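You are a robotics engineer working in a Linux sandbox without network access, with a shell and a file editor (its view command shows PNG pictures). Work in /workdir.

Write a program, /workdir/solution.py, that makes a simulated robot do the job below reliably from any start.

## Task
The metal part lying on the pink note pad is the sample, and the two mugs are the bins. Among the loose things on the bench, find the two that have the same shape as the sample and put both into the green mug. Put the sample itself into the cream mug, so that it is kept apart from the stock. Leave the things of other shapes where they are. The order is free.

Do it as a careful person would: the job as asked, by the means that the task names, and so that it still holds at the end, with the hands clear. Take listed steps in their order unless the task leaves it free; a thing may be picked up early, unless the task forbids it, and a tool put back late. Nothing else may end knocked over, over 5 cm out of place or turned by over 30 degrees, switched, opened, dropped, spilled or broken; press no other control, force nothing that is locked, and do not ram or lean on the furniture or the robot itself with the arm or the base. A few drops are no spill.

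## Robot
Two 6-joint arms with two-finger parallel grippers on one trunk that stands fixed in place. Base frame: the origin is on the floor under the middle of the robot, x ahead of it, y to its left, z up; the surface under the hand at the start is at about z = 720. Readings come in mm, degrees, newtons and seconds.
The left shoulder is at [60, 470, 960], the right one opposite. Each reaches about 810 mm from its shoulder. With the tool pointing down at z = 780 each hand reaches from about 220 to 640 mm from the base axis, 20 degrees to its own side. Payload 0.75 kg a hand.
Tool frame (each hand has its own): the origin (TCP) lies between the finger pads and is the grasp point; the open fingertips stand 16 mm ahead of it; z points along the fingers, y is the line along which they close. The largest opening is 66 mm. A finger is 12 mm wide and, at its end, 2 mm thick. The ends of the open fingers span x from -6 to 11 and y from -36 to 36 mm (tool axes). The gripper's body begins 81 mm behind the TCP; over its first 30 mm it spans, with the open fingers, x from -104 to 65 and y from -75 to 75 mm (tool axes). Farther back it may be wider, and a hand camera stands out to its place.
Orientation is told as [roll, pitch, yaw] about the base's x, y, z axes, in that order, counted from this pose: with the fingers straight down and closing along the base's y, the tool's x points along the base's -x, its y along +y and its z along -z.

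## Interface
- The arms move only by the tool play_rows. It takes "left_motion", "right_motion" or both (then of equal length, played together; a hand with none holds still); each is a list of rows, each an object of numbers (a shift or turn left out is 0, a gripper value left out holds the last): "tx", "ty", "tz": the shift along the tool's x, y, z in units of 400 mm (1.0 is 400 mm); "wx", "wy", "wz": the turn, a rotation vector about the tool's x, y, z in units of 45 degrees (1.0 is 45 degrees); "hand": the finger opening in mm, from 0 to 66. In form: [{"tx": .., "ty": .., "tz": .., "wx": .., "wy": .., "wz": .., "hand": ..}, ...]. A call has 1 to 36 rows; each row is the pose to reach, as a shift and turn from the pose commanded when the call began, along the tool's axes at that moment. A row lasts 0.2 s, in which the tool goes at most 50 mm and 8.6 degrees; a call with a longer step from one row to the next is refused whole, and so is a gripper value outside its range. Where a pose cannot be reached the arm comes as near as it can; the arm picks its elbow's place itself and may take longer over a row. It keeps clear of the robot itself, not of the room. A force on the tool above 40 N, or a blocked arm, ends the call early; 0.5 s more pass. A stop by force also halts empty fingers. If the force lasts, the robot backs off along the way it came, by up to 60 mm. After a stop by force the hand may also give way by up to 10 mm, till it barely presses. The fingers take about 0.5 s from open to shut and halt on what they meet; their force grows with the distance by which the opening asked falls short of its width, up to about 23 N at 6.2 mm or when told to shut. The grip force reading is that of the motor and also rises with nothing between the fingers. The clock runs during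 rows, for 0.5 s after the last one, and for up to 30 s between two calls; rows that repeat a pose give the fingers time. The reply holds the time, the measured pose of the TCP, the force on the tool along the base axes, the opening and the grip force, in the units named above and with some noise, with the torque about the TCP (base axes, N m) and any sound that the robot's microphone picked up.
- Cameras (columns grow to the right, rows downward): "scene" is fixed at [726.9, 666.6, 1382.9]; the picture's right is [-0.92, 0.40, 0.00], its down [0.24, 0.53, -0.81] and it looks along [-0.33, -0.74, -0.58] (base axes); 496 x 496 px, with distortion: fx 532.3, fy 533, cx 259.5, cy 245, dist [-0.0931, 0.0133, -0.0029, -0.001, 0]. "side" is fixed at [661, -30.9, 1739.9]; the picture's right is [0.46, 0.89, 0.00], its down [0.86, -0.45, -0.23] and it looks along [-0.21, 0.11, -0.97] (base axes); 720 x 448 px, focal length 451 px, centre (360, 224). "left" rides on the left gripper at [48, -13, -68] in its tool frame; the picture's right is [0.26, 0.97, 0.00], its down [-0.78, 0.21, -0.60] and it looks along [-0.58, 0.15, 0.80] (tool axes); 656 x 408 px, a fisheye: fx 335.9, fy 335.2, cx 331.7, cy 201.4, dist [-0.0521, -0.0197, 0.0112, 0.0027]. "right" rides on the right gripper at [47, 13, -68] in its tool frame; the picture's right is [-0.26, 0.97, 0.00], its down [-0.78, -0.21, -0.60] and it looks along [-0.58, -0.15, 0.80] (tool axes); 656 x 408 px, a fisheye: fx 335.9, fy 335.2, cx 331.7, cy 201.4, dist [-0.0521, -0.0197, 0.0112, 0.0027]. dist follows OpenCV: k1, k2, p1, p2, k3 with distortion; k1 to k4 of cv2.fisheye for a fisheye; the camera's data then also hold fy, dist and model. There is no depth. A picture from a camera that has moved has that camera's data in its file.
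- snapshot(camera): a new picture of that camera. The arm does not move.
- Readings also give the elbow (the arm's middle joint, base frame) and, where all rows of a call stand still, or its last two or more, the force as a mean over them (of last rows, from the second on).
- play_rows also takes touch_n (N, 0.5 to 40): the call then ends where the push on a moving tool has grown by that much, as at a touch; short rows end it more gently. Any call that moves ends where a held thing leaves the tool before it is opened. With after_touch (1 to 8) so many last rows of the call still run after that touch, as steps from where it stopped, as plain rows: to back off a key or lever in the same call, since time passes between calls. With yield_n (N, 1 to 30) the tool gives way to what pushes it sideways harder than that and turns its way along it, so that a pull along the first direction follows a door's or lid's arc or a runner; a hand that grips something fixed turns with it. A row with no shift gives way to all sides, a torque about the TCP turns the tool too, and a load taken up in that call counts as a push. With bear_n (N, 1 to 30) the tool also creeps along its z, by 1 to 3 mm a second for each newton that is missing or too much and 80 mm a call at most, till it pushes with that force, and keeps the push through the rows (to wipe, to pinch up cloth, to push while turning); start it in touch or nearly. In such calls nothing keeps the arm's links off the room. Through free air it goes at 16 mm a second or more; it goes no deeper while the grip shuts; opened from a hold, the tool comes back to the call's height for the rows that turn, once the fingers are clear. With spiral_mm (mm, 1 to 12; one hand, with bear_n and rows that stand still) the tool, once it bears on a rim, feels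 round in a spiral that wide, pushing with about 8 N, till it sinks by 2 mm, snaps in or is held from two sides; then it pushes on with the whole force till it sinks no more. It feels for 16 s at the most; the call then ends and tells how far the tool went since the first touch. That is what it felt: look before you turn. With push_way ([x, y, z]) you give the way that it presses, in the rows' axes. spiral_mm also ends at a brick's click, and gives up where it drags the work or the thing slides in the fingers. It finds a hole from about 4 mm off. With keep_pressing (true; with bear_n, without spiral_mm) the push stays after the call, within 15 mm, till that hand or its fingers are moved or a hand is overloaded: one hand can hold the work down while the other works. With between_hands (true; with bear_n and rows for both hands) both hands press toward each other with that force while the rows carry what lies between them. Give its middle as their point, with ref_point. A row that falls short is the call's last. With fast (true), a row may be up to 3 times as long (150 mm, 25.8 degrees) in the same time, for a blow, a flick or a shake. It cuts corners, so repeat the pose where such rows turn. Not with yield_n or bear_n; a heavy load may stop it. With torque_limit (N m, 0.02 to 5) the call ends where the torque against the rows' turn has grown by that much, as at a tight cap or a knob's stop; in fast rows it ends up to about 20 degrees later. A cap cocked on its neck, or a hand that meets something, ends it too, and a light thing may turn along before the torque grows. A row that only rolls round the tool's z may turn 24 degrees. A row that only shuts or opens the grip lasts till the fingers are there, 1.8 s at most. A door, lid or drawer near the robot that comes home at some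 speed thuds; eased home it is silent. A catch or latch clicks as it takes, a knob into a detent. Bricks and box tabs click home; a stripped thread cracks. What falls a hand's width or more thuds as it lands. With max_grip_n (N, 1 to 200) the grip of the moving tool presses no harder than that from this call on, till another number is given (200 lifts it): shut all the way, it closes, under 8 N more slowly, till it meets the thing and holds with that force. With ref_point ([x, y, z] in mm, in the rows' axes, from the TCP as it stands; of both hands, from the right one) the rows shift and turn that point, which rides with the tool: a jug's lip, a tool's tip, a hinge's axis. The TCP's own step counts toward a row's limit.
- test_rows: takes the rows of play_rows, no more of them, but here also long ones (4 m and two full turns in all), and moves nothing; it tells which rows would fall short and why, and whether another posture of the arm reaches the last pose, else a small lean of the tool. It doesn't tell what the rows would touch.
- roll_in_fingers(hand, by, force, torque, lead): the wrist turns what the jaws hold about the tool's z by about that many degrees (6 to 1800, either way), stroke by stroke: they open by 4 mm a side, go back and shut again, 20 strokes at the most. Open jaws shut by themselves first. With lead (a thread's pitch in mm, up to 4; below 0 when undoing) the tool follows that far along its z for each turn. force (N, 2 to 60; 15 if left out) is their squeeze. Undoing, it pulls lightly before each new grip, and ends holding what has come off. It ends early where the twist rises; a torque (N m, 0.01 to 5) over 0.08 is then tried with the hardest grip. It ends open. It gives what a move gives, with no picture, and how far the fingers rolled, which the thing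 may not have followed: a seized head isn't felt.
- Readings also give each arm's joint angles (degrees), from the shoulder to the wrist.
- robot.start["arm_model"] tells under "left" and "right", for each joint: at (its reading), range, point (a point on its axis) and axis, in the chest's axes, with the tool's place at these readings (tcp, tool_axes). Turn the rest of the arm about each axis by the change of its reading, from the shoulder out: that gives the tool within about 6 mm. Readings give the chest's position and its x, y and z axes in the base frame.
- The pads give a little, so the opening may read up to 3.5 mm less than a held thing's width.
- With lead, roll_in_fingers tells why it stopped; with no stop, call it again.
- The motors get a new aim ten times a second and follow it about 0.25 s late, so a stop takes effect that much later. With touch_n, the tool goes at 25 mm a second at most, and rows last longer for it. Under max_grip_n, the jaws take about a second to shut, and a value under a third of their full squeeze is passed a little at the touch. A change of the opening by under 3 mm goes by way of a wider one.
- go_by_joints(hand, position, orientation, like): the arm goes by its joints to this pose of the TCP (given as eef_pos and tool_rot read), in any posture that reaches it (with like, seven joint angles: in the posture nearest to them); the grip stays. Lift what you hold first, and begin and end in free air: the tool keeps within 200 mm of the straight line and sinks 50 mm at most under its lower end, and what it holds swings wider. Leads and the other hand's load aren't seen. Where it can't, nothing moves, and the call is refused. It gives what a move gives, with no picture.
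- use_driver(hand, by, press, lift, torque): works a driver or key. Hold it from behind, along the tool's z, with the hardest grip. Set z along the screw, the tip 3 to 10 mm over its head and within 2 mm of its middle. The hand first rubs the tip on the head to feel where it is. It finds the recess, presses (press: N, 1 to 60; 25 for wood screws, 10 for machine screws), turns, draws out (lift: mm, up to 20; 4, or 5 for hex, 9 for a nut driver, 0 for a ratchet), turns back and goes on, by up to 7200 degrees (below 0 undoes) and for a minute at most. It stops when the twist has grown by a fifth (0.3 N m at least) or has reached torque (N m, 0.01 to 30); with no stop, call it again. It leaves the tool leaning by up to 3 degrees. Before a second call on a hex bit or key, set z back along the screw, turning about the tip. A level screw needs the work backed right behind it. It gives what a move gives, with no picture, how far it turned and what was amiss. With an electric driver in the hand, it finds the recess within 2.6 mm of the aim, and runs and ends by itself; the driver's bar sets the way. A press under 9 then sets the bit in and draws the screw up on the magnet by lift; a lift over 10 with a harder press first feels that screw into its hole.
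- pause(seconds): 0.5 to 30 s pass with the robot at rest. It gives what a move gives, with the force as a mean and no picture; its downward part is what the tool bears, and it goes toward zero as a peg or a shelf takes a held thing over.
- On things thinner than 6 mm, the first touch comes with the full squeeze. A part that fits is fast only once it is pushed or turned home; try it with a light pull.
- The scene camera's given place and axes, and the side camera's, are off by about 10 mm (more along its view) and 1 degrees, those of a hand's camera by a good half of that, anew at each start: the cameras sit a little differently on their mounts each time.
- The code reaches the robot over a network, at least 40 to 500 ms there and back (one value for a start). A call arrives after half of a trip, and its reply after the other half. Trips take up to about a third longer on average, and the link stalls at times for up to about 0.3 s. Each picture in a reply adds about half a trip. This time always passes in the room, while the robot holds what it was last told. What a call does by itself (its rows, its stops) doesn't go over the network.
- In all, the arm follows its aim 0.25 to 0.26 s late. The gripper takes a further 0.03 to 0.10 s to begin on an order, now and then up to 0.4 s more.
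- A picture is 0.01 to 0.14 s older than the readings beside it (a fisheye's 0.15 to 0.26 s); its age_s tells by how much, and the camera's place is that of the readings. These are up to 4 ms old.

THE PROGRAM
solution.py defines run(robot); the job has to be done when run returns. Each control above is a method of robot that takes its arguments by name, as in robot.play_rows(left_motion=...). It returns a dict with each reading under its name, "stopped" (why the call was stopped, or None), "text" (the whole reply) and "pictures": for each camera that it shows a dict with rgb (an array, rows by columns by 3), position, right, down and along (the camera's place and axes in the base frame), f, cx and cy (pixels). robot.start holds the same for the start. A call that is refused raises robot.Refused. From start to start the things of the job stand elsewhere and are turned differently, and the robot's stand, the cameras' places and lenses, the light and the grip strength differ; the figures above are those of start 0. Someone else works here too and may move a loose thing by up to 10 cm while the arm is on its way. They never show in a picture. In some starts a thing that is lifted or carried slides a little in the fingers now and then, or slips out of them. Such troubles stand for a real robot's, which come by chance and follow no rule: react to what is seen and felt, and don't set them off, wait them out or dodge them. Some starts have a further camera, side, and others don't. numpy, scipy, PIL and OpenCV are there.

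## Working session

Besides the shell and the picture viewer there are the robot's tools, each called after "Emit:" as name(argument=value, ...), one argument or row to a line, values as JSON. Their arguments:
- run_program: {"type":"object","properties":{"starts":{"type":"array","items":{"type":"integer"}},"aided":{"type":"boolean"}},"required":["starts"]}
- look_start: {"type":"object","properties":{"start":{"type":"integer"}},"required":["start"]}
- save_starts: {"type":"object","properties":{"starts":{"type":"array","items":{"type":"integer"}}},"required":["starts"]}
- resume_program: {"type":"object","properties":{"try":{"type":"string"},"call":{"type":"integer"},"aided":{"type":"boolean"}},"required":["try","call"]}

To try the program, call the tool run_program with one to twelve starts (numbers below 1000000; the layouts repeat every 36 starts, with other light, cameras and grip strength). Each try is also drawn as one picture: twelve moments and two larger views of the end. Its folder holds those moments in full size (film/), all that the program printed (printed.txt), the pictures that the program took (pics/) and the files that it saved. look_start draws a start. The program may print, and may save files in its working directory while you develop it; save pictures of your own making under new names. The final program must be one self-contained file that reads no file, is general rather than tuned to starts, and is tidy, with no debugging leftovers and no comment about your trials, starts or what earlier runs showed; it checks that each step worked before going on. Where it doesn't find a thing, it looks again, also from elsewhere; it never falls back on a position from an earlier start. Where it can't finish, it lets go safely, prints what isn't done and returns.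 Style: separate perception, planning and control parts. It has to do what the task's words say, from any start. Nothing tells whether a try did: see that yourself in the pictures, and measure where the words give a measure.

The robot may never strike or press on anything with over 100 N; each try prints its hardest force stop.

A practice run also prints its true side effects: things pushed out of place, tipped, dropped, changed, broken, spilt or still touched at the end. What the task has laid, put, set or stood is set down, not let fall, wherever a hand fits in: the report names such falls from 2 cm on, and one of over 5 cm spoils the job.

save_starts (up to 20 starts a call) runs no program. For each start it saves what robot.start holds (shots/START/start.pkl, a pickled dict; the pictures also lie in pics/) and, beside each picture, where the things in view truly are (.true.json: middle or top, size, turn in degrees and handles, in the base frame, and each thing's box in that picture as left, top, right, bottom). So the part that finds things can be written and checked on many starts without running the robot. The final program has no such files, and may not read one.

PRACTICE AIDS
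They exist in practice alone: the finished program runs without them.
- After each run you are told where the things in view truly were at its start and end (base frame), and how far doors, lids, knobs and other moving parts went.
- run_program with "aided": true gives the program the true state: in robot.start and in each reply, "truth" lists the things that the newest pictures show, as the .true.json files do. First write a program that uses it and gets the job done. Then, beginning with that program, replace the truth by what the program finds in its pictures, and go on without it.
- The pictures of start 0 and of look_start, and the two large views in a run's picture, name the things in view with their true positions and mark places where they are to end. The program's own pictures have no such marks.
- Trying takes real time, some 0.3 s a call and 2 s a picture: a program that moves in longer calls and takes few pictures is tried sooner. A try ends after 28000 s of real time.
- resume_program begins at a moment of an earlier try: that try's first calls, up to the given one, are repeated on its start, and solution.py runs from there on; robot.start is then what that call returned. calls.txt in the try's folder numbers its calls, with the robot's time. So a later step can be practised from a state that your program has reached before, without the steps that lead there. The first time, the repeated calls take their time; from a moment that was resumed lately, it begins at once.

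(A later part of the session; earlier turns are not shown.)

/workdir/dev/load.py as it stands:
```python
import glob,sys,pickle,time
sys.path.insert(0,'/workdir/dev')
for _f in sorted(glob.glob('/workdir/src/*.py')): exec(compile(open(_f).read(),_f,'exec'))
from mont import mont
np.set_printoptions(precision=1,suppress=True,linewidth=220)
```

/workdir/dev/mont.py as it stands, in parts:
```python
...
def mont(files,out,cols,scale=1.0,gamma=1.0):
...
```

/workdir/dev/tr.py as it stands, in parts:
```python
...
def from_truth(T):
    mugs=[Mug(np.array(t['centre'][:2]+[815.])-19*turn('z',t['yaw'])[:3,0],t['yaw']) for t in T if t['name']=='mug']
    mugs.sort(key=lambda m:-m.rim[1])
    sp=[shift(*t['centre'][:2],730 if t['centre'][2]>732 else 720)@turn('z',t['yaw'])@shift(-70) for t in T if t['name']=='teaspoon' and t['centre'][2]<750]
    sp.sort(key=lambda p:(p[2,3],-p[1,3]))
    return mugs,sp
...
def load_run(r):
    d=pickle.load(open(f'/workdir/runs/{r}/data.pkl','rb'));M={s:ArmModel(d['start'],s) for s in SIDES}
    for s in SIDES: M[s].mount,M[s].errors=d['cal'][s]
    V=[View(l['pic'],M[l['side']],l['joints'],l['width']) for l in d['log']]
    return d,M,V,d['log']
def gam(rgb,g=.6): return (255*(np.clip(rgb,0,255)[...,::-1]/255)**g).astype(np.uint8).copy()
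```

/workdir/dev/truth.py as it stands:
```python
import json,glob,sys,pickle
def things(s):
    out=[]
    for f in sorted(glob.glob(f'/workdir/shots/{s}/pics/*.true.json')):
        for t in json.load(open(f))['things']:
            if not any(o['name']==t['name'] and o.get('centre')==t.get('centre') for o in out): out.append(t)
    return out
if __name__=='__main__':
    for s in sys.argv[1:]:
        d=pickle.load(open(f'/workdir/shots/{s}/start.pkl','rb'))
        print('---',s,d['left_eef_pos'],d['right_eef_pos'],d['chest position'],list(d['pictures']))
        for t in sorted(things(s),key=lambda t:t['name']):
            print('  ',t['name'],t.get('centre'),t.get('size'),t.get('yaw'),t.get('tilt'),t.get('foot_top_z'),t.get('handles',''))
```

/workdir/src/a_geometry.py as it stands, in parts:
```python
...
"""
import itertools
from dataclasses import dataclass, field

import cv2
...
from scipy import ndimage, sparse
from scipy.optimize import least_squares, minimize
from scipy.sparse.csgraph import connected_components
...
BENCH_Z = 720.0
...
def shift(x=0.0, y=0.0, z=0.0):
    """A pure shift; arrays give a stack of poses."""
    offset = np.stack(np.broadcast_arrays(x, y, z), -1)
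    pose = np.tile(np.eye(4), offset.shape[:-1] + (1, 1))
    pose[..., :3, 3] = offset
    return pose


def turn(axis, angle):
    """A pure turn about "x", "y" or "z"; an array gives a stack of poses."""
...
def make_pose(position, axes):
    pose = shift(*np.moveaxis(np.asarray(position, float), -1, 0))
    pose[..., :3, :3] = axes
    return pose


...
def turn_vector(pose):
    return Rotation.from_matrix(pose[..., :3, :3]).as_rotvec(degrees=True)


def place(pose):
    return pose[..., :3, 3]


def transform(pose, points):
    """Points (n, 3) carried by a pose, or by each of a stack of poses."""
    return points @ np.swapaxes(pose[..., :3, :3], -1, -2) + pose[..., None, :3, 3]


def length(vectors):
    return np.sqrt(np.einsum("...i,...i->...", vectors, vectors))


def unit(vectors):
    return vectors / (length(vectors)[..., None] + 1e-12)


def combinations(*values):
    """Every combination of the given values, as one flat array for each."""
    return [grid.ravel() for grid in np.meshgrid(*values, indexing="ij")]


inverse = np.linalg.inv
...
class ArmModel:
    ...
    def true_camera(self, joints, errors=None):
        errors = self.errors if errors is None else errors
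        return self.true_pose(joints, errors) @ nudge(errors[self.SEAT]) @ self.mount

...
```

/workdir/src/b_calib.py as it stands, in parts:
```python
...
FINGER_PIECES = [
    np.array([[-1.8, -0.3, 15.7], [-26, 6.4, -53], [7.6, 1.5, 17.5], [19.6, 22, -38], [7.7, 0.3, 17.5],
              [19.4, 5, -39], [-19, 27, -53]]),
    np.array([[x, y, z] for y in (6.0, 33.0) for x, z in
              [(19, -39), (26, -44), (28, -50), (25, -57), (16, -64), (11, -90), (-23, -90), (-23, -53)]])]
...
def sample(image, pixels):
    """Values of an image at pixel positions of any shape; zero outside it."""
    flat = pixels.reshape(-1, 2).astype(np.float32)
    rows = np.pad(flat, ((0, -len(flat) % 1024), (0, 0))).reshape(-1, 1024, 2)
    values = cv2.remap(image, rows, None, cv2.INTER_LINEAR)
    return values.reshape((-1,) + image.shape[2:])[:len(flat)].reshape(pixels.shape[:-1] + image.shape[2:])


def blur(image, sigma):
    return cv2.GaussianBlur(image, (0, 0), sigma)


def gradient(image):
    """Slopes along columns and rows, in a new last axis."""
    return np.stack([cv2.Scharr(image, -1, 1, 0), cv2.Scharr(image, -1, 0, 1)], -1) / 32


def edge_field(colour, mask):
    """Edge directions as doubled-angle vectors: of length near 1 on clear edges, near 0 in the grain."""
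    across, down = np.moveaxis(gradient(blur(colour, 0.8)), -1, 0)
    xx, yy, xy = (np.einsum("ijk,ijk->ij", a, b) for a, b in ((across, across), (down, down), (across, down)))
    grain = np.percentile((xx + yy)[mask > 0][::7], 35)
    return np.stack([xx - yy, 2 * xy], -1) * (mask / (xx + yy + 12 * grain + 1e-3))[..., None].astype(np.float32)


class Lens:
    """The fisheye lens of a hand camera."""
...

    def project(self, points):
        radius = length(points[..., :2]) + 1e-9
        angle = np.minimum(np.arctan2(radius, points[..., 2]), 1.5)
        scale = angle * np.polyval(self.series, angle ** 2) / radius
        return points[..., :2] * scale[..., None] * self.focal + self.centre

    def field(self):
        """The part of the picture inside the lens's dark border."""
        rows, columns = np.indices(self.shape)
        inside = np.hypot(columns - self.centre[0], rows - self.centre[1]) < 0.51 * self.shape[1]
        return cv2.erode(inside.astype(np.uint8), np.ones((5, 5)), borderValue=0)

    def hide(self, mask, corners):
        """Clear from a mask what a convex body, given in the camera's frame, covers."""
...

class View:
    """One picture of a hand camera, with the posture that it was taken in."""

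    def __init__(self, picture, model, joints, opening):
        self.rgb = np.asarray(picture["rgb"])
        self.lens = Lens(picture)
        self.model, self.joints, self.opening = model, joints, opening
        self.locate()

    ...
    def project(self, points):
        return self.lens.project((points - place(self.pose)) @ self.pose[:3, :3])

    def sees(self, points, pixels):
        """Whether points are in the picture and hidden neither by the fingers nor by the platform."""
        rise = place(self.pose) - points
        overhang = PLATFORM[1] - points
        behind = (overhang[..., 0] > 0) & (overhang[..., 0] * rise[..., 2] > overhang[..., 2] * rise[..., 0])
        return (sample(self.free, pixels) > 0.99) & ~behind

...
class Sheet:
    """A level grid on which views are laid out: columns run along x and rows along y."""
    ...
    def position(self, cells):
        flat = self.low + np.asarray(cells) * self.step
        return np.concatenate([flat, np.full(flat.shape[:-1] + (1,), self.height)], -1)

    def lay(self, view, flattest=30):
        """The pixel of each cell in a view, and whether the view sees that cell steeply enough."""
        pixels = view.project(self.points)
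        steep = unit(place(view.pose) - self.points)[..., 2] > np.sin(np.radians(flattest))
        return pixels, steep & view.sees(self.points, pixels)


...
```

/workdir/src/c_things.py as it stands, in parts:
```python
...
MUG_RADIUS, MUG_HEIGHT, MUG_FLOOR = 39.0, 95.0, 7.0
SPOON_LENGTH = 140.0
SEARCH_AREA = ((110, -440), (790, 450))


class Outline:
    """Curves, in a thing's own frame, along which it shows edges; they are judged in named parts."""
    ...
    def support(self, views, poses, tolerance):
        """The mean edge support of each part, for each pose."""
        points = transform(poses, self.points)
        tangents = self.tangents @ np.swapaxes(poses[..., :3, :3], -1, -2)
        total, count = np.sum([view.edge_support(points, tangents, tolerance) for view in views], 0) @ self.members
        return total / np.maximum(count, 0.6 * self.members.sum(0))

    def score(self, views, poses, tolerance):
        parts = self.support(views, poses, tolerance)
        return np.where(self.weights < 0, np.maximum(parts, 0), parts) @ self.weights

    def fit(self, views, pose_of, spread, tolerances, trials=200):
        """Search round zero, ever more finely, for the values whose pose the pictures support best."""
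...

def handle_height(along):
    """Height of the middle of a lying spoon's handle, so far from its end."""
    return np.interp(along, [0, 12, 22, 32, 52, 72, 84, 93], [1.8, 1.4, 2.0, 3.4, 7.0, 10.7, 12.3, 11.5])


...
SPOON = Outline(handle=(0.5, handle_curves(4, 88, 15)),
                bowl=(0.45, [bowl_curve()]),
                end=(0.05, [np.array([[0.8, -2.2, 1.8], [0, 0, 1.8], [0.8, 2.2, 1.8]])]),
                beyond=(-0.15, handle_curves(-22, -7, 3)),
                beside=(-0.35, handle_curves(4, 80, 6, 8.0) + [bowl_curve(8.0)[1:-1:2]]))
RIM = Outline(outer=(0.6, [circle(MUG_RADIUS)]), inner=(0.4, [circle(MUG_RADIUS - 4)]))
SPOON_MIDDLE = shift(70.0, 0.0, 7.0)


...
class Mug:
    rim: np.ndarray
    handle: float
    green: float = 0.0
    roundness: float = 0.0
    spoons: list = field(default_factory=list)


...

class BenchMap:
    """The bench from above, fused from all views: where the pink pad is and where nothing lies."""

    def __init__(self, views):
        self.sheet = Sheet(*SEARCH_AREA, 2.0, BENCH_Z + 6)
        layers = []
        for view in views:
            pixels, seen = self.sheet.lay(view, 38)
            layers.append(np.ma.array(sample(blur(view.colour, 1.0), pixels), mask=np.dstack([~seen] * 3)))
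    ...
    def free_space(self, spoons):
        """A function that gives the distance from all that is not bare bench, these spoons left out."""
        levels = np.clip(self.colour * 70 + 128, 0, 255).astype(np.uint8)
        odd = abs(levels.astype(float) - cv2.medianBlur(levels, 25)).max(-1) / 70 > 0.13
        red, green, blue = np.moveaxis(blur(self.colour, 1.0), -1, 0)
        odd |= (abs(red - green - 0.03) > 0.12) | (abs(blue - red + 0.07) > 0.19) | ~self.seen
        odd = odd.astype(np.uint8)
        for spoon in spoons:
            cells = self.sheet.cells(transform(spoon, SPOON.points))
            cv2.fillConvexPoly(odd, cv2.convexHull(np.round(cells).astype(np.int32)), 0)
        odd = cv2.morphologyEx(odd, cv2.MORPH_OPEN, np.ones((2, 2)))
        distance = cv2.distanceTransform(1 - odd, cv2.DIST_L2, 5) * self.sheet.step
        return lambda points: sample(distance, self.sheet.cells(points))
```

View /workdir/dev/m1.png

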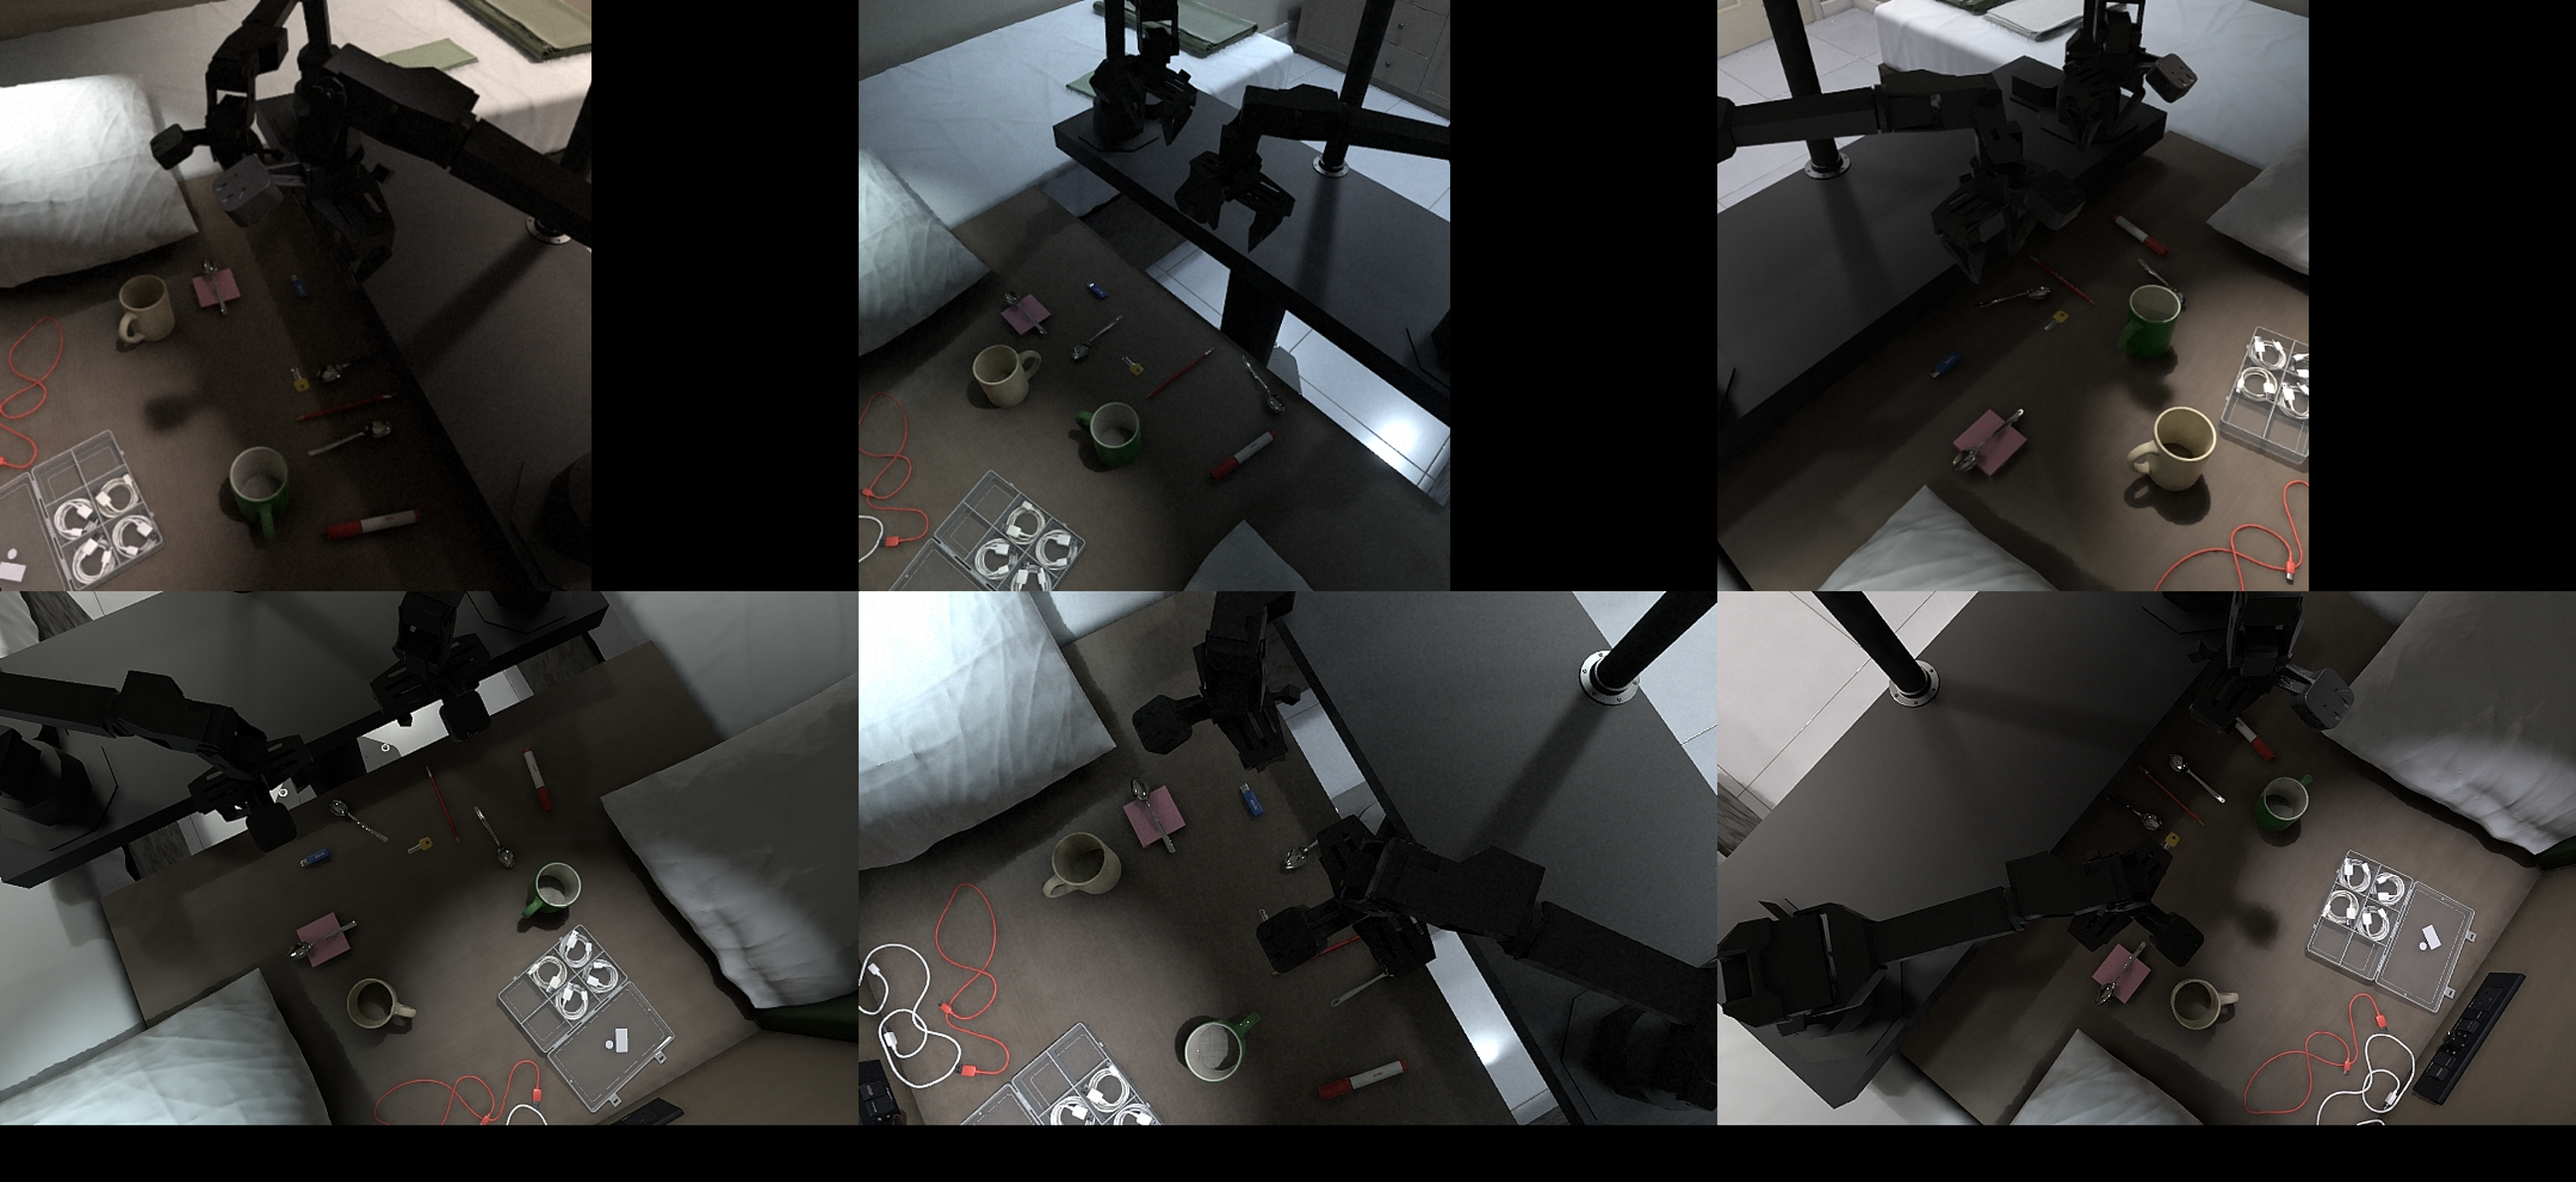

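```bash
cd /workdir && cp -r src dev/src_old && python3 - <<'E'
import re
p='src/a_geometry.py';s=open(p).read()
s=s.replace("import itertools\nfrom dataclasses import dataclass, field\n","import copy\nimport itertools\nfrom dataclasses import dataclass, field\n").replace("least_squares, minimize","least_squares, linear_sum_assignment")
s=s.replace('''def combinations(*values):''','''def bearing_of(vectors):
    return np.degrees(np.arctan2(vectors[..., 1], vectors[..., 0]))


def combinations(*values):''')
open(p,'w').write(s)
p='src/b_calib.py';s=open(p).read()
a=s.index('class View:');b=s.index('    def project(self, points):\n        return self.lens.project')
s=s[:a]+'''def finger_pieces(opening, signs=(-1, 1)):
    return [(piece + [0, opening / 2, 0]) * [1, sign, 1] for piece in FINGER_PIECES for sign in signs]


class View:
    """One picture of a hand camera, in logarithms, where light and colour cast only add."""

    def __init__(self, picture, model, joints, opening):
        self.rgb = np.asarray(picture["rgb"])
        self.colour = np.log(self.rgb.astype(np.float32) + 12)
        self.lens = Lens(picture)
        self.model, self.joints, self.opening = model, joints, opening
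        self.locate()
        self.cast = np.median(self.colour[self.free > 0][::11], 0)

    def locate(self):
        """Work out, with the present calibration, the camera's pose and what the fingers leave free."""
        self.pose = self.model.true_camera(self.joints)
        self.free = self.lens.field()
        # What the fingers hold lies in front of the farther one.
        signs = (-1, 1) if self.opening > 15 else [np.sign(place(self.model.mount)[1])]
        tool = self.pose @ inverse(self.model.mount)
        self.cover([transform(tool, piece) for piece in finger_pieces(self.opening, signs)])

    def cover(self, bodies):
        uncovered = np.ones(self.lens.shape, np.uint8)
        for corners in bodies:
            self.lens.hide(uncovered, transform(inverse(self.pose), corners))
        self.free = (self.free * cv2.erode(uncovered, np.ones((9, 9)))).astype(np.float32)
        self.edges = []

    def past(self, bodies):
        """This view without what some convex bodies cover."""
        view = copy.copy(self)
        view.cover(bodies)
        return view

'''+s[b:]
open(p,'w').write(s)

p='src/c_things.py';s=open(p).read()
a=s.index('def handle_height');b=s.index('class BenchMap')
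s=s[:a]+'''def spoon_height(along):
    """Height of a lying spoon's outline, so far from the end of its handle."""
    return np.interp(along, [0, 12, 22, 32, 52, 72, 84, 93, 115, 140],
                     [1.5, 1.3, 2.0, 3.4, 7.0, 10.9, 12.8, 12.0, 9.4, 8.6])


def spoon_half_width(along):
    bowl = 14.4 * np.sqrt(np.clip(1 - ((along - 116.5) / 23.5) ** 2, 0, 1))
    return np.maximum(bowl, np.interp(along, [15, 30, 50, 70, 88], [4.3, 4.0, 3.4, 2.7, 2.3]))


def handle_curves(first, last, count, beside=0.0):
    along = np.linspace(first, last, count)
    return [np.c_[along, sign * (spoon_half_width(along) + beside), spoon_height(along)] for sign in (-1, 1)]


def bowl_curve(beside=0.0):
    angle = np.radians(np.linspace(-160, 160, 22))
    along = 116.5 + (23.5 + beside) * np.cos(angle)
    return np.c_[along, (14.4 + beside) * np.sin(angle) * (1 - 0.08 * np.cos(angle)), spoon_height(along)]


def circle(radius, count=36):
    angle = np.linspace(0, 2 * np.pi, count, endpoint=False)
    return radius * np.c_[np.cos(angle), np.sin(angle), 0 * angle]


def ear_curves(radius, half_width):
    angle = np.radians(np.linspace(-80, 80, 12))
    return [np.c_[46 + radius * np.cos(angle), np.full(12, y), -41 + radius * np.sin(angle)]
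            for y in (-half_width, half_width)]


# A spoon's frame: x runs from the end of the handle to the tip of the bowl, z out of the hollow side.
HANDLE_END = np.array([[1.2, -2.6, 1.5], [0, 0, 1.5], [1.2, 2.6, 1.5]])
SPOON_MIDDLE = shift(70.0, 0.0, 7.0)
TURNED_OVER = SPOON_MIDDLE @ turn("x", 180) @ inverse(SPOON_MIDDLE)
LYING_SPOON = Outline(handle=(0.5, handle_curves(4, 88, 15)), bowl=(0.45, [bowl_curve()]), end=(0.05, [HANDLE_END]),
                      beyond=(-0.15, handle_curves(-22, -7, 3)),
                      beside=(-0.35, handle_curves(4, 80, 6, 8.0) + [bowl_curve(8.0)[1:-1:2]]))
HELD_SPOON = Outline(tail=(0.3, handle_curves(4, 44, 9)), neck=(0.3, handle_curves(50, 90, 9)),
                     bowl=(0.25, [bowl_curve()]), end=(0.15, [HANDLE_END]), beyond=(-0.1, handle_curves(-14, -5, 3)))
STANDING_SPOON = Outline(tail=(0.45, handle_curves(3, 32, 6)), neck=(0.45, handle_curves(44, 88, 7)),
                         end=(0.1, [HANDLE_END]), beyond=(-0.1, handle_curves(-14, -6, 2)),
                         beside=(-0.3, handle_curves(6, 76, 5, 7.0)))
RIM = Outline(outer=(0.6, [circle(MUG_RADIUS)]), inner=(0.4, [circle(MUG_RADIUS - 4)]))
EAR = Outline(outer=(1.0, ear_curves(26, 5.5)), inner=(0.5, ear_curves(18, 5.5)), round=(-0.5, ear_curves(37, 13)))


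def middle(spoon):
    return place(spoon @ SPOON_MIDDLE)


def varied(spoon, pivot=SPOON_MIDDLE):
    """The poses near a spoon's, as a function of a shift and three turns about a pivot in its frame."""
    def pose_of(along, across, up, yaw, pitch, roll):
        return (spoon @ pivot @ shift(along, across, up) @ turn("y", pitch) @ turn("z", yaw) @ turn("x", roll)
                @ inverse(pivot))
    return pose_of


def contrast(colour):
    return np.sqrt((gradient(blur(colour, 0.8)) ** 2).sum(-1).mean(-1))


def fuse(views, sheet, flattest, feature):
    """The mean, over the views that see each cell of a sheet, of a feature of their pictures."""
    total, count = 0.0, 0.0
    for view in views:
        pixels, seen = sheet.lay(view, flattest)
        total = total + np.atleast_3d(feature(sample(view.colour, pixels), seen)) * seen[..., None]
        count = count + seen[..., None]
    return (total / (count + 0.3)).astype(np.float32)


def peaks(scores, sheet, spacing, count):
    """Places of the highest local maxima of a score on a sheet."""
    found = np.argwhere((scores == ndimage.maximum_filter(scores, spacing)) & (scores > 0.02))
    return sheet.position(found[np.argsort(-scores[tuple(found.T)])[:count], ::-1])


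def views_of(views, point, flattest=35, most=8):
    """The nearest views that see a point."""
    seeing = [view for view in views if view.sees(point, view.project(point))
              and unit(place(view.pose) - point)[2] > np.sin(np.radians(flattest))]
    return sorted(seeing, key=lambda view: length(place(view.pose) - point))[:most]


def area_round(point, reach=190):
    return point[:2] - reach, point[:2] + reach


class SpoonSkin:
    """Judges whether there is bare metal within a spoon's outline and a plain ground round it."""

    def __init__(self):
        x, y = np.meshgrid(np.arange(-14, 155.0), np.arange(-28, 29.0))
        body = (abs(y) <= spoon_half_width(x)) & (x >= 0) & (x <= SPOON_LENGTH)
        distance = ndimage.distance_transform_edt(~body)
        self.points = np.stack([x, y, spoon_height(x)], -1)
        self.body, self.ground, self.bowl = body, (distance > 5) & (distance < 12), x > 93
        self.quarters = [body & self.bowl & (i * (x - 116) > 0) & (j * y > 0) for i in (-1, 1) for j in (-1, 1)]

    def flaws(self, views, spoon):
        points = transform(spoon, self.points)
        pixels = [view.project(points) for view in views]
        colour = np.array([blur(sample(view.colour, at) - view.cast, 0.7) for view, at in zip(views, pixels)])
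        seen = np.array([view.sees(points, at) for view, at in zip(views, pixels)])
        busy = np.array([contrast(patch) for patch in colour])

        def mean(values, part):
            return (values * (seen & part)).sum() / max((seen & part).sum(), 30)

        glitter = min(mean(busy, quarter) for quarter in self.quarters)
        dull = mean(busy, self.ground & self.bowl) / (glitter + 1e-6)
        tinted = mean(length(colour - colour.mean(-1, keepdims=True)) > 0.25, self.body)
        lopsided = mean(abs(colour - colour[:, ::-1]).mean(-1), self.ground & seen[:, ::-1])
        return dull + lopsided + 2 * tinted if glitter > 0 else np.inf


SPOON_SKIN = SpoonSkin()


def spoon_likeness(views, spoon):
    """How much like a lying spoon the views look at a pose: in outline, and in what is within it."""
    handle, bowl, _, _, beside = np.maximum(LYING_SPOON.support(views, spoon, 0.8), 0)
    return max(np.sqrt(handle * bowl) - 0.4 * beside, 0) * np.clip(1.4 - SPOON_SKIN.flaws(views, spoon), 0, 1)


def refine_spoon(views, spoon, spread=(5, 3, 3, 3, 2, 8)):
    return LYING_SPOON.fit(views, varied(spoon), spread, (2.5, 2.0, 1.5, 1.0, 0.8, 0.8))


def spoon_at(views, bowl):
    """The spoon, either way up, that best fits a glittering spot taken for its bowl; or None."""
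    heading, x, y = combinations(np.arange(0, 360, 4), (-5, 0, 5), (-5, 0, 5))
    poses = shift(bowl[0] + x, bowl[1] + y, bowl[2] - 9) @ turn("z", heading) @ shift(x=-116)
    rough = poses[LYING_SPOON.score(views, poses, 2.5).argmax()]
    if SPOON_SKIN.flaws(views, rough) > 1.5:
        return None
    upright = refine_spoon(views, rough)
    overturned = refine_spoon(views, upright @ TURNED_OVER, (4, 3, 3, 3, 5, 8))
    scores = LYING_SPOON.score(views, np.array([upright, overturned]), 0.8)
    return overturned if scores[1] > scores[0] + 0.015 else upright


def find_spoons(views, mugs, area=SEARCH_AREA, candidates=14):
    """The spoons that lie in an area, the clearest first."""
    views = [view.past([mug.body for mug in mugs]) for view in views]
    offsets = length(np.stack(np.mgrid[-36:37, -36:37], -1))
    ring = ((offsets > 29) & (offsets < 36)).astype(np.float32)
    rated = []
    for height in (9, 19):
        sheet = Sheet(*area, 1.0, BENCH_Z + height)
        busy = fuse(views, sheet, 35, lambda colour, _: contrast(colour))[..., 0]
        glitter = cv2.erode(blur(busy, 4), (offsets < 8).astype(np.uint8)[28:45, 28:45])
        for bowl in peaks(glitter / (cv2.filter2D(busy, -1, ring / ring.sum()) + 0.03), sheet, 31, candidates):
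            near = views_of(views, bowl)
            spoon = spoon_at(near, bowl) if near else None
            if spoon is not None:
                rated.append((spoon_likeness(near, spoon), spoon))
    spoons = []
    for likeness, spoon in sorted(rated, key=lambda item: -item[0]):
        bowl = place(spoon @ shift(116))
        if likeness > LEAST_LIKENESS and all(length(bowl - place(other @ shift(116))) > 22 for other in spoons):
            spoons.append(spoon)
    return spoons


def measure_hold(views, tool, opening, hold):
    """The tool's pose on the spoon that it holds, and how well the views bear that out."""
    def past_near_finger(view):
        side = np.sign((place(view.pose) - place(tool)) @ tool[:3, 1])
        return view.past([transform(tool, piece) for piece in finger_pieces(opening, [side])])

    views = [past_near_finger(view) for view in views]
    along = place(hold @ shift(z=10))[0]
    poses = varied(tool @ inverse(hold), shift(along, 0, spoon_height(along)))
    spoon = HELD_SPOON.fit(views, poses, (7, 1, 2, 2, 12, 6), (2.5, 2.0, 1.4, 1.0, 0.7, 0.5, 0.5), 600)
    return inverse(spoon) @ tool, HELD_SPOON.support(views, spoon, 0.7)[:2].mean()


@dataclass(eq=False)
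class Mug:
    rim: np.ndarray
    ear: float
    green: float
    spoons: list = field(default_factory=list)

    @property
    def body(self):
        return self.rim + np.vstack([circle(MUG_RADIUS, 16), circle(MUG_RADIUS - 2, 16) - [0, 0, MUG_HEIGHT]])


def wall_colour(view, rim):
    """The colour of the side of a mug that faces a view, if enough of it is in the picture."""
    toward = place(view.pose) - rim
    bearing, drop = combinations(bearing_of(toward) + np.arange(-45, 46, 15), range(12, 80, 10))
    points = rim + place(turn("z", bearing) @ shift(MUG_RADIUS - 1, 0, -drop))
    pixels = view.project(points)
    seen = view.sees(points, pixels)
    if seen.sum() < 10 or length(toward[:2]) < 80:
        return None
    return np.median(sample(view.colour, pixels)[seen], 0)


def ear_bearing(views, mug):
    """The direction in which a mug's ear stands out."""
    bearings = np.arange(0, 360, 3)
    views = [view.past([mug.body]) for view in views]
    return bearings[EAR.score(views, shift(*mug.rim) @ turn("z", bearings), 2.0).argmax()]


def refine_rim(views, rim, spread=2.0):
    """The middle of a mug's rim near a guess, and how clearly the views show it."""
    pose = RIM.fit(views, lambda *offset: shift(*rim - [0, 0, 1]) @ shift(*offset),
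                   (spread, spread, 2 if len(views) > 1 else 0.3), (spread, 1.5, 0.8, 0.8), 100)
    return place(pose) + [0, 0, 1], RIM.score(views, pose, 0.8)


def find_mugs(views, area=SEARCH_AREA):
    """The mugs that stand in an area, found by their rims, the clearest first."""
    sheet = Sheet(*area, 1.0, BENCH_Z + MUG_HEIGHT)
    edges = fuse(views, sheet, 14, edge_field)
    y, x = np.mgrid[-42:43, -42:43]
    ring, angle = abs(np.hypot(x, y) - MUG_RADIUS + 2) < 3.5, 2 * np.arctan2(y, x)
    roundness = sum(cv2.filter2D(edges[..., channel], -1, ring * wave(angle) / ring.sum())
                    for channel, wave in enumerate((np.cos, np.sin)))
    mugs = []
    for centre in peaks(roundness, sheet, 51, 4):
        near = views_of(views, centre, 14)
        rim, clarity = refine_rim(near, centre) if near else (centre, 0)
        colours = [colour for colour in (wall_colour(view, rim) for view in near) if colour is not None]
        if clarity > LEAST_CLARITY and colours:
            mugs.append(Mug(rim, 0.0, np.median(np.array(colours) @ [-1, 1, 0]) > 0.2))
            mugs[-1].ear = ear_bearing(near, mugs[-1])
    return mugs


def standing_spoons(views, mug):
    """The spoons that stand in a mug, their handles leaning on its rim."""
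    def pose_of(bearing, x, y, z, roll):
        rest = place(turn("z", bearing) @ shift(MUG_RADIUS - 6))
        tip = place(turn("z", bearing) @ shift(x - 22, y, z + MUG_FLOOR + 2 - MUG_HEIGHT))
        down = unit(tip - rest)
        return (make_pose(mug.rim + tip, np.eye(3)) @ turn("z", bearing_of(down))
                @ turn("y", -np.degrees(np.arcsin(down[..., 2]))) @ turn("x", roll) @ turn("y", 2.7)
                @ shift(-SPOON_LENGTH, 0, -spoon_height(SPOON_LENGTH)))

    grid = np.array(combinations(np.arange(0, 360, 4), (-8, 4, 16), np.arange(-24, 25, 8), [0], (0, 90, 180, 270)))
    scores = STANDING_SPOON.score(views, pose_of(*grid), 1.5).reshape(90, -1)
    best, rated = scores.max(1), []
    for index in np.flatnonzero((best == ndimage.maximum_filter1d(best, 5, mode="wrap")) & (best > 0.15)):
        rough = grid.reshape(5, 90, -1)[:, index, scores[index].argmax()]
        spoon = STANDING_SPOON.fit(views, lambda *change: pose_of(*(np.transpose(change) + rough).T),
                                   (3, 7, 6, 3, 40), (1.5, 1.0, 0.7, 0.7))
        tail, neck, _, _, beside = np.maximum(STANDING_SPOON.support(views, spoon, 0.7), 0)
        rated.append((np.sqrt(tail * neck) - 0.4 * beside, spoon))
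    spoons = []
    for clarity, spoon in sorted(rated, key=lambda item: -item[0]):
        line = transform(spoon, HANDLE_LINE)
        if clarity > LEAST_CLARITY and all(length(line - transform(other, HANDLE_LINE)).mean() > 8 for other in spoons):
            spoons.append(spoon)
    return spoons


'''+s[b:]
s=s.replace("SEARCH_AREA = ((110, -440), (790, 450))\n","SEARCH_AREA = ((110, -440), (790, 450))\nLEAST_LIKENESS, LEAST_CLARITY = 0.24, 0.42\n")
s=s.replace("SPOON_MIDDLE = shift(70.0, 0.0, 7.0)\n","HANDLE_LINE = np.mean(handle_curves(3, 75, 9), 0)\nSPOON_MIDDLE = shift(70.0, 0.0, 7.0)\n").replace("transform(spoon, SPOON.points)","transform(spoon, LYING_SPOON.points)").replace("    green: float\n","    green: bool\n")
open(p,'w').write(s)
p='src/b_calib.py';s=open(p).read()
s=s.replace("grain = np.percentile((xx + yy)[mask > 0][::7], 35)","grain = np.percentile((xx + yy)[mask > 0][::7], 35) if mask.any() else 0")
open(p,'w').write(s)
p='dev/tr.py';s=open(p).read()
s=s.replace("[:3,0],t['yaw']) for","[:3,0],t['yaw'],False) for")
s+='''
def draw(v,items,im=None):
    im=gam(v.rgb) if im is None else im
    for P,c in items:
        for u in v.project(P): cv2.circle(im,tuple((u*16).astype(int).tolist()),14,c,-1,cv2.LINE_AA,4)
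    return im
def cut(im,u,r=110,s=2):
    return cv2.resize(cv2.getRectSubPix(im,(2*r,2*r),tuple(map(float,np.round(u)))),None,fx=s,fy=s,interpolation=cv2.INTER_CUBIC)
'''
open(p,'w').write(s)
E
cd dev; cat > t_det.py <<'E'
from tr import *
import load
from truth import things
load.LEAST_LIKENESS=.1
for r in sys.argv[1:]:
    d,M,V,L=load_run(r);V=V[:18];s=int(r.split('start')[1]);tm,ts=from_truth(things(s%36))
    t1=time.time();G=find_mugs(V);t2=time.time();S=find_spoons(V,G);t3=time.time()
    print(r,'t %.1f %.1f'%(t2-t1,t3-t2));W=[v.past([g.body for g in G]) for v in V]
    for p in S[:5]:
        t=min(ts,key=lambda t:length(middle(t)-middle(p)));e=middle(p)-middle(t)
        print('   spoon %.2f'%spoon_likeness(views_of(W,place(p@shift(116))),p),*((e,turn_vector(inverse(t)@p)) if length(e)<20 else('FALSE',middle(p))))
    for g in G[:3]:
        t=min(tm,key=lambda t:length(t.rim-g.rim));print('   mug',g.green,g.rim-t.rim,(g.ear-t.ear+180)%360-180)
E
python3 t_det.py 005_start0 006_start{1,2,3,4,5,34}
```

```text
005_start0 t 2.0 11.5
   spoon 0.58 [ 7.5 -0.5  1.4] [ 0.1 -0.6  0.7]
   spoon 0.55 [ 6.2 -0.4  0.3] [ 0.7 -0.4  0.4]
   spoon 0.45 [ 6.8 -0.3 -1.1] [ 0.6 -1.   1.1]
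   spoon 0.23 [ 7.9  0.  -3. ] [   2.5    0.2 -179.6]
   mug True [ 6.7 -1.4 -0.2] 0.0
   mug False [ 8.1 -0.3  0.4] 3.0
006_start1 t 2.0 11.8
   spoon 0.49 [-0.8 -1.6 -1.1] [-5.6 -0.3 -0.7]
   spoon 0.47 [-0.8 -2.2 -1.4] [-1.8 -2.2  0.4]
   spoon 0.46 [ 1.2 -2.  -2.4] [-3.5 -0.4  0. ]
   mug True [-0.4 -2.1 -1.8] 1.0
   mug False [ 0.9 -2.7 -0.6] 4.0
006_start2 t 2.2 13.4
   spoon 0.65 [2.7 1.9 1.6] [-5.4 -1.1 -0.4]
   spoon 0.50 [5.2 2.2 0.2] [-0.7  0.6  0.6]
   spoon 0.48 [ 5.5  2.4 -0.7] [-1.9 -2.9  0.4]
   spoon 0.25 FALSE [ 583.9 -147.7  718.1]
   spoon 0.16 FALSE [650.8 281.  733.2]
   mug True [2.1 3.5 2.7] 0.0
   mug False [5.3 3.2 2.2] 3.0
006_start3 t 2.1 12.1
   spoon 0.58 [ 1.2  2.8 -1.9] [ 0.1 -0.   1. ]
   spoon 0.48 [1.8 2.3 1.5] [ 2.4 -0.6  1. ]
   spoon 0.43 [2.5 2.9 2.6] [ 0.3 -2.5  1.2]
   spoon 0.33 [ 0.6  2.6 -2.7] [   3.9   -9.1 -179.5]
   spoon 0.12 FALSE [ 562.  -128.2  724.1]
   mug True [0.4 6.5 0. ] -2.0
   mug False [1.8 4.4 3.6] 1.0
006_start4 t 2.1 10.4
   spoon 0.56 [-0.9 -5.1 -1.3] [-10.   -0.2  -0.8]
   spoon 0.50 [ 1.9 -2.3 -2.2] [-2.7 -0.1 -1.2]
   spoon 0.38 [-2.7 -6.  -3.3] [-3.7 -2.3 -0.2]
   spoon 0.11 FALSE [449.5 276.8 727.1]
   spoon 0.12 [ 0.4 -6.1  0.2] [ -15.  -165.8  -49.4]
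   mug False [-5.3 -7.9 -0.5] -2.0
   mug True [ 1.  -7.5 -3.2] -2.0
006_start5 t 2.5 10.7
   spoon 0.46 [-2.3 -3.1  0.2] [-2.  -1.  -0.3]
   spoon 0.42 [ 0.4 -3.2  2.4] [-1.8  0.8 -0.3]
   spoon 0.38 [-3.4 -4.  -1.2] [ 0.7 -1.6  0.4]
   mug True [-1.2 -2.   0.9] -2.0
   mug False [-2.5 -5.3  2.2] 1.0
006_start34 t 2.3 11.5
   spoon 0.54 [-0.3  2.9  1. ] [-0.1 -0.7  1. ]
   spoon 0.40 [ 3.5  2.  -3.6] [ 4.1 -1.4  1.5]
   spoon 0.39 [ 3.5  2.4 -1.1] [ 0.6 -1.4 -1.3]
   spoon 0.45 FALSE [614.6 -75.4 720.4]
   spoon 0.24 FALSE [ 150.2 -336.7  726.6]
   mug False [ 1.2  4.4 -1.2] -1.0
   mug True [ 2.7  2.8 -0.1] 0.0
```

```bash
cd /workdir/dev; cat > t_one.py <<'E'
from tr import *
d,M,V,L=load_run('006_start34');V=V[:18];G=find_mugs(V);S=find_spoons(V,G,area_round(np.array([614,-75,0]),100));W=[v.past([g.body for g in G]) for v in V]
p=S[0];b=place(p@shift(116))
mont([cut(draw(v,[(transform(p,LYING_SPOON.points[:55]),(0,255,0))]),v.project(middle(p))) for v in views_of(W,b)],'m1.png',4)
print(LYING_SPOON.support(views_of(W,b),p,.8)*100,SPOON_SKIN.flaws(views_of(W,b),p))
E
python3 t_one.py
```

```text
[62.3 37.7  0.   0.1  6.4] 0.4166298395405612
```

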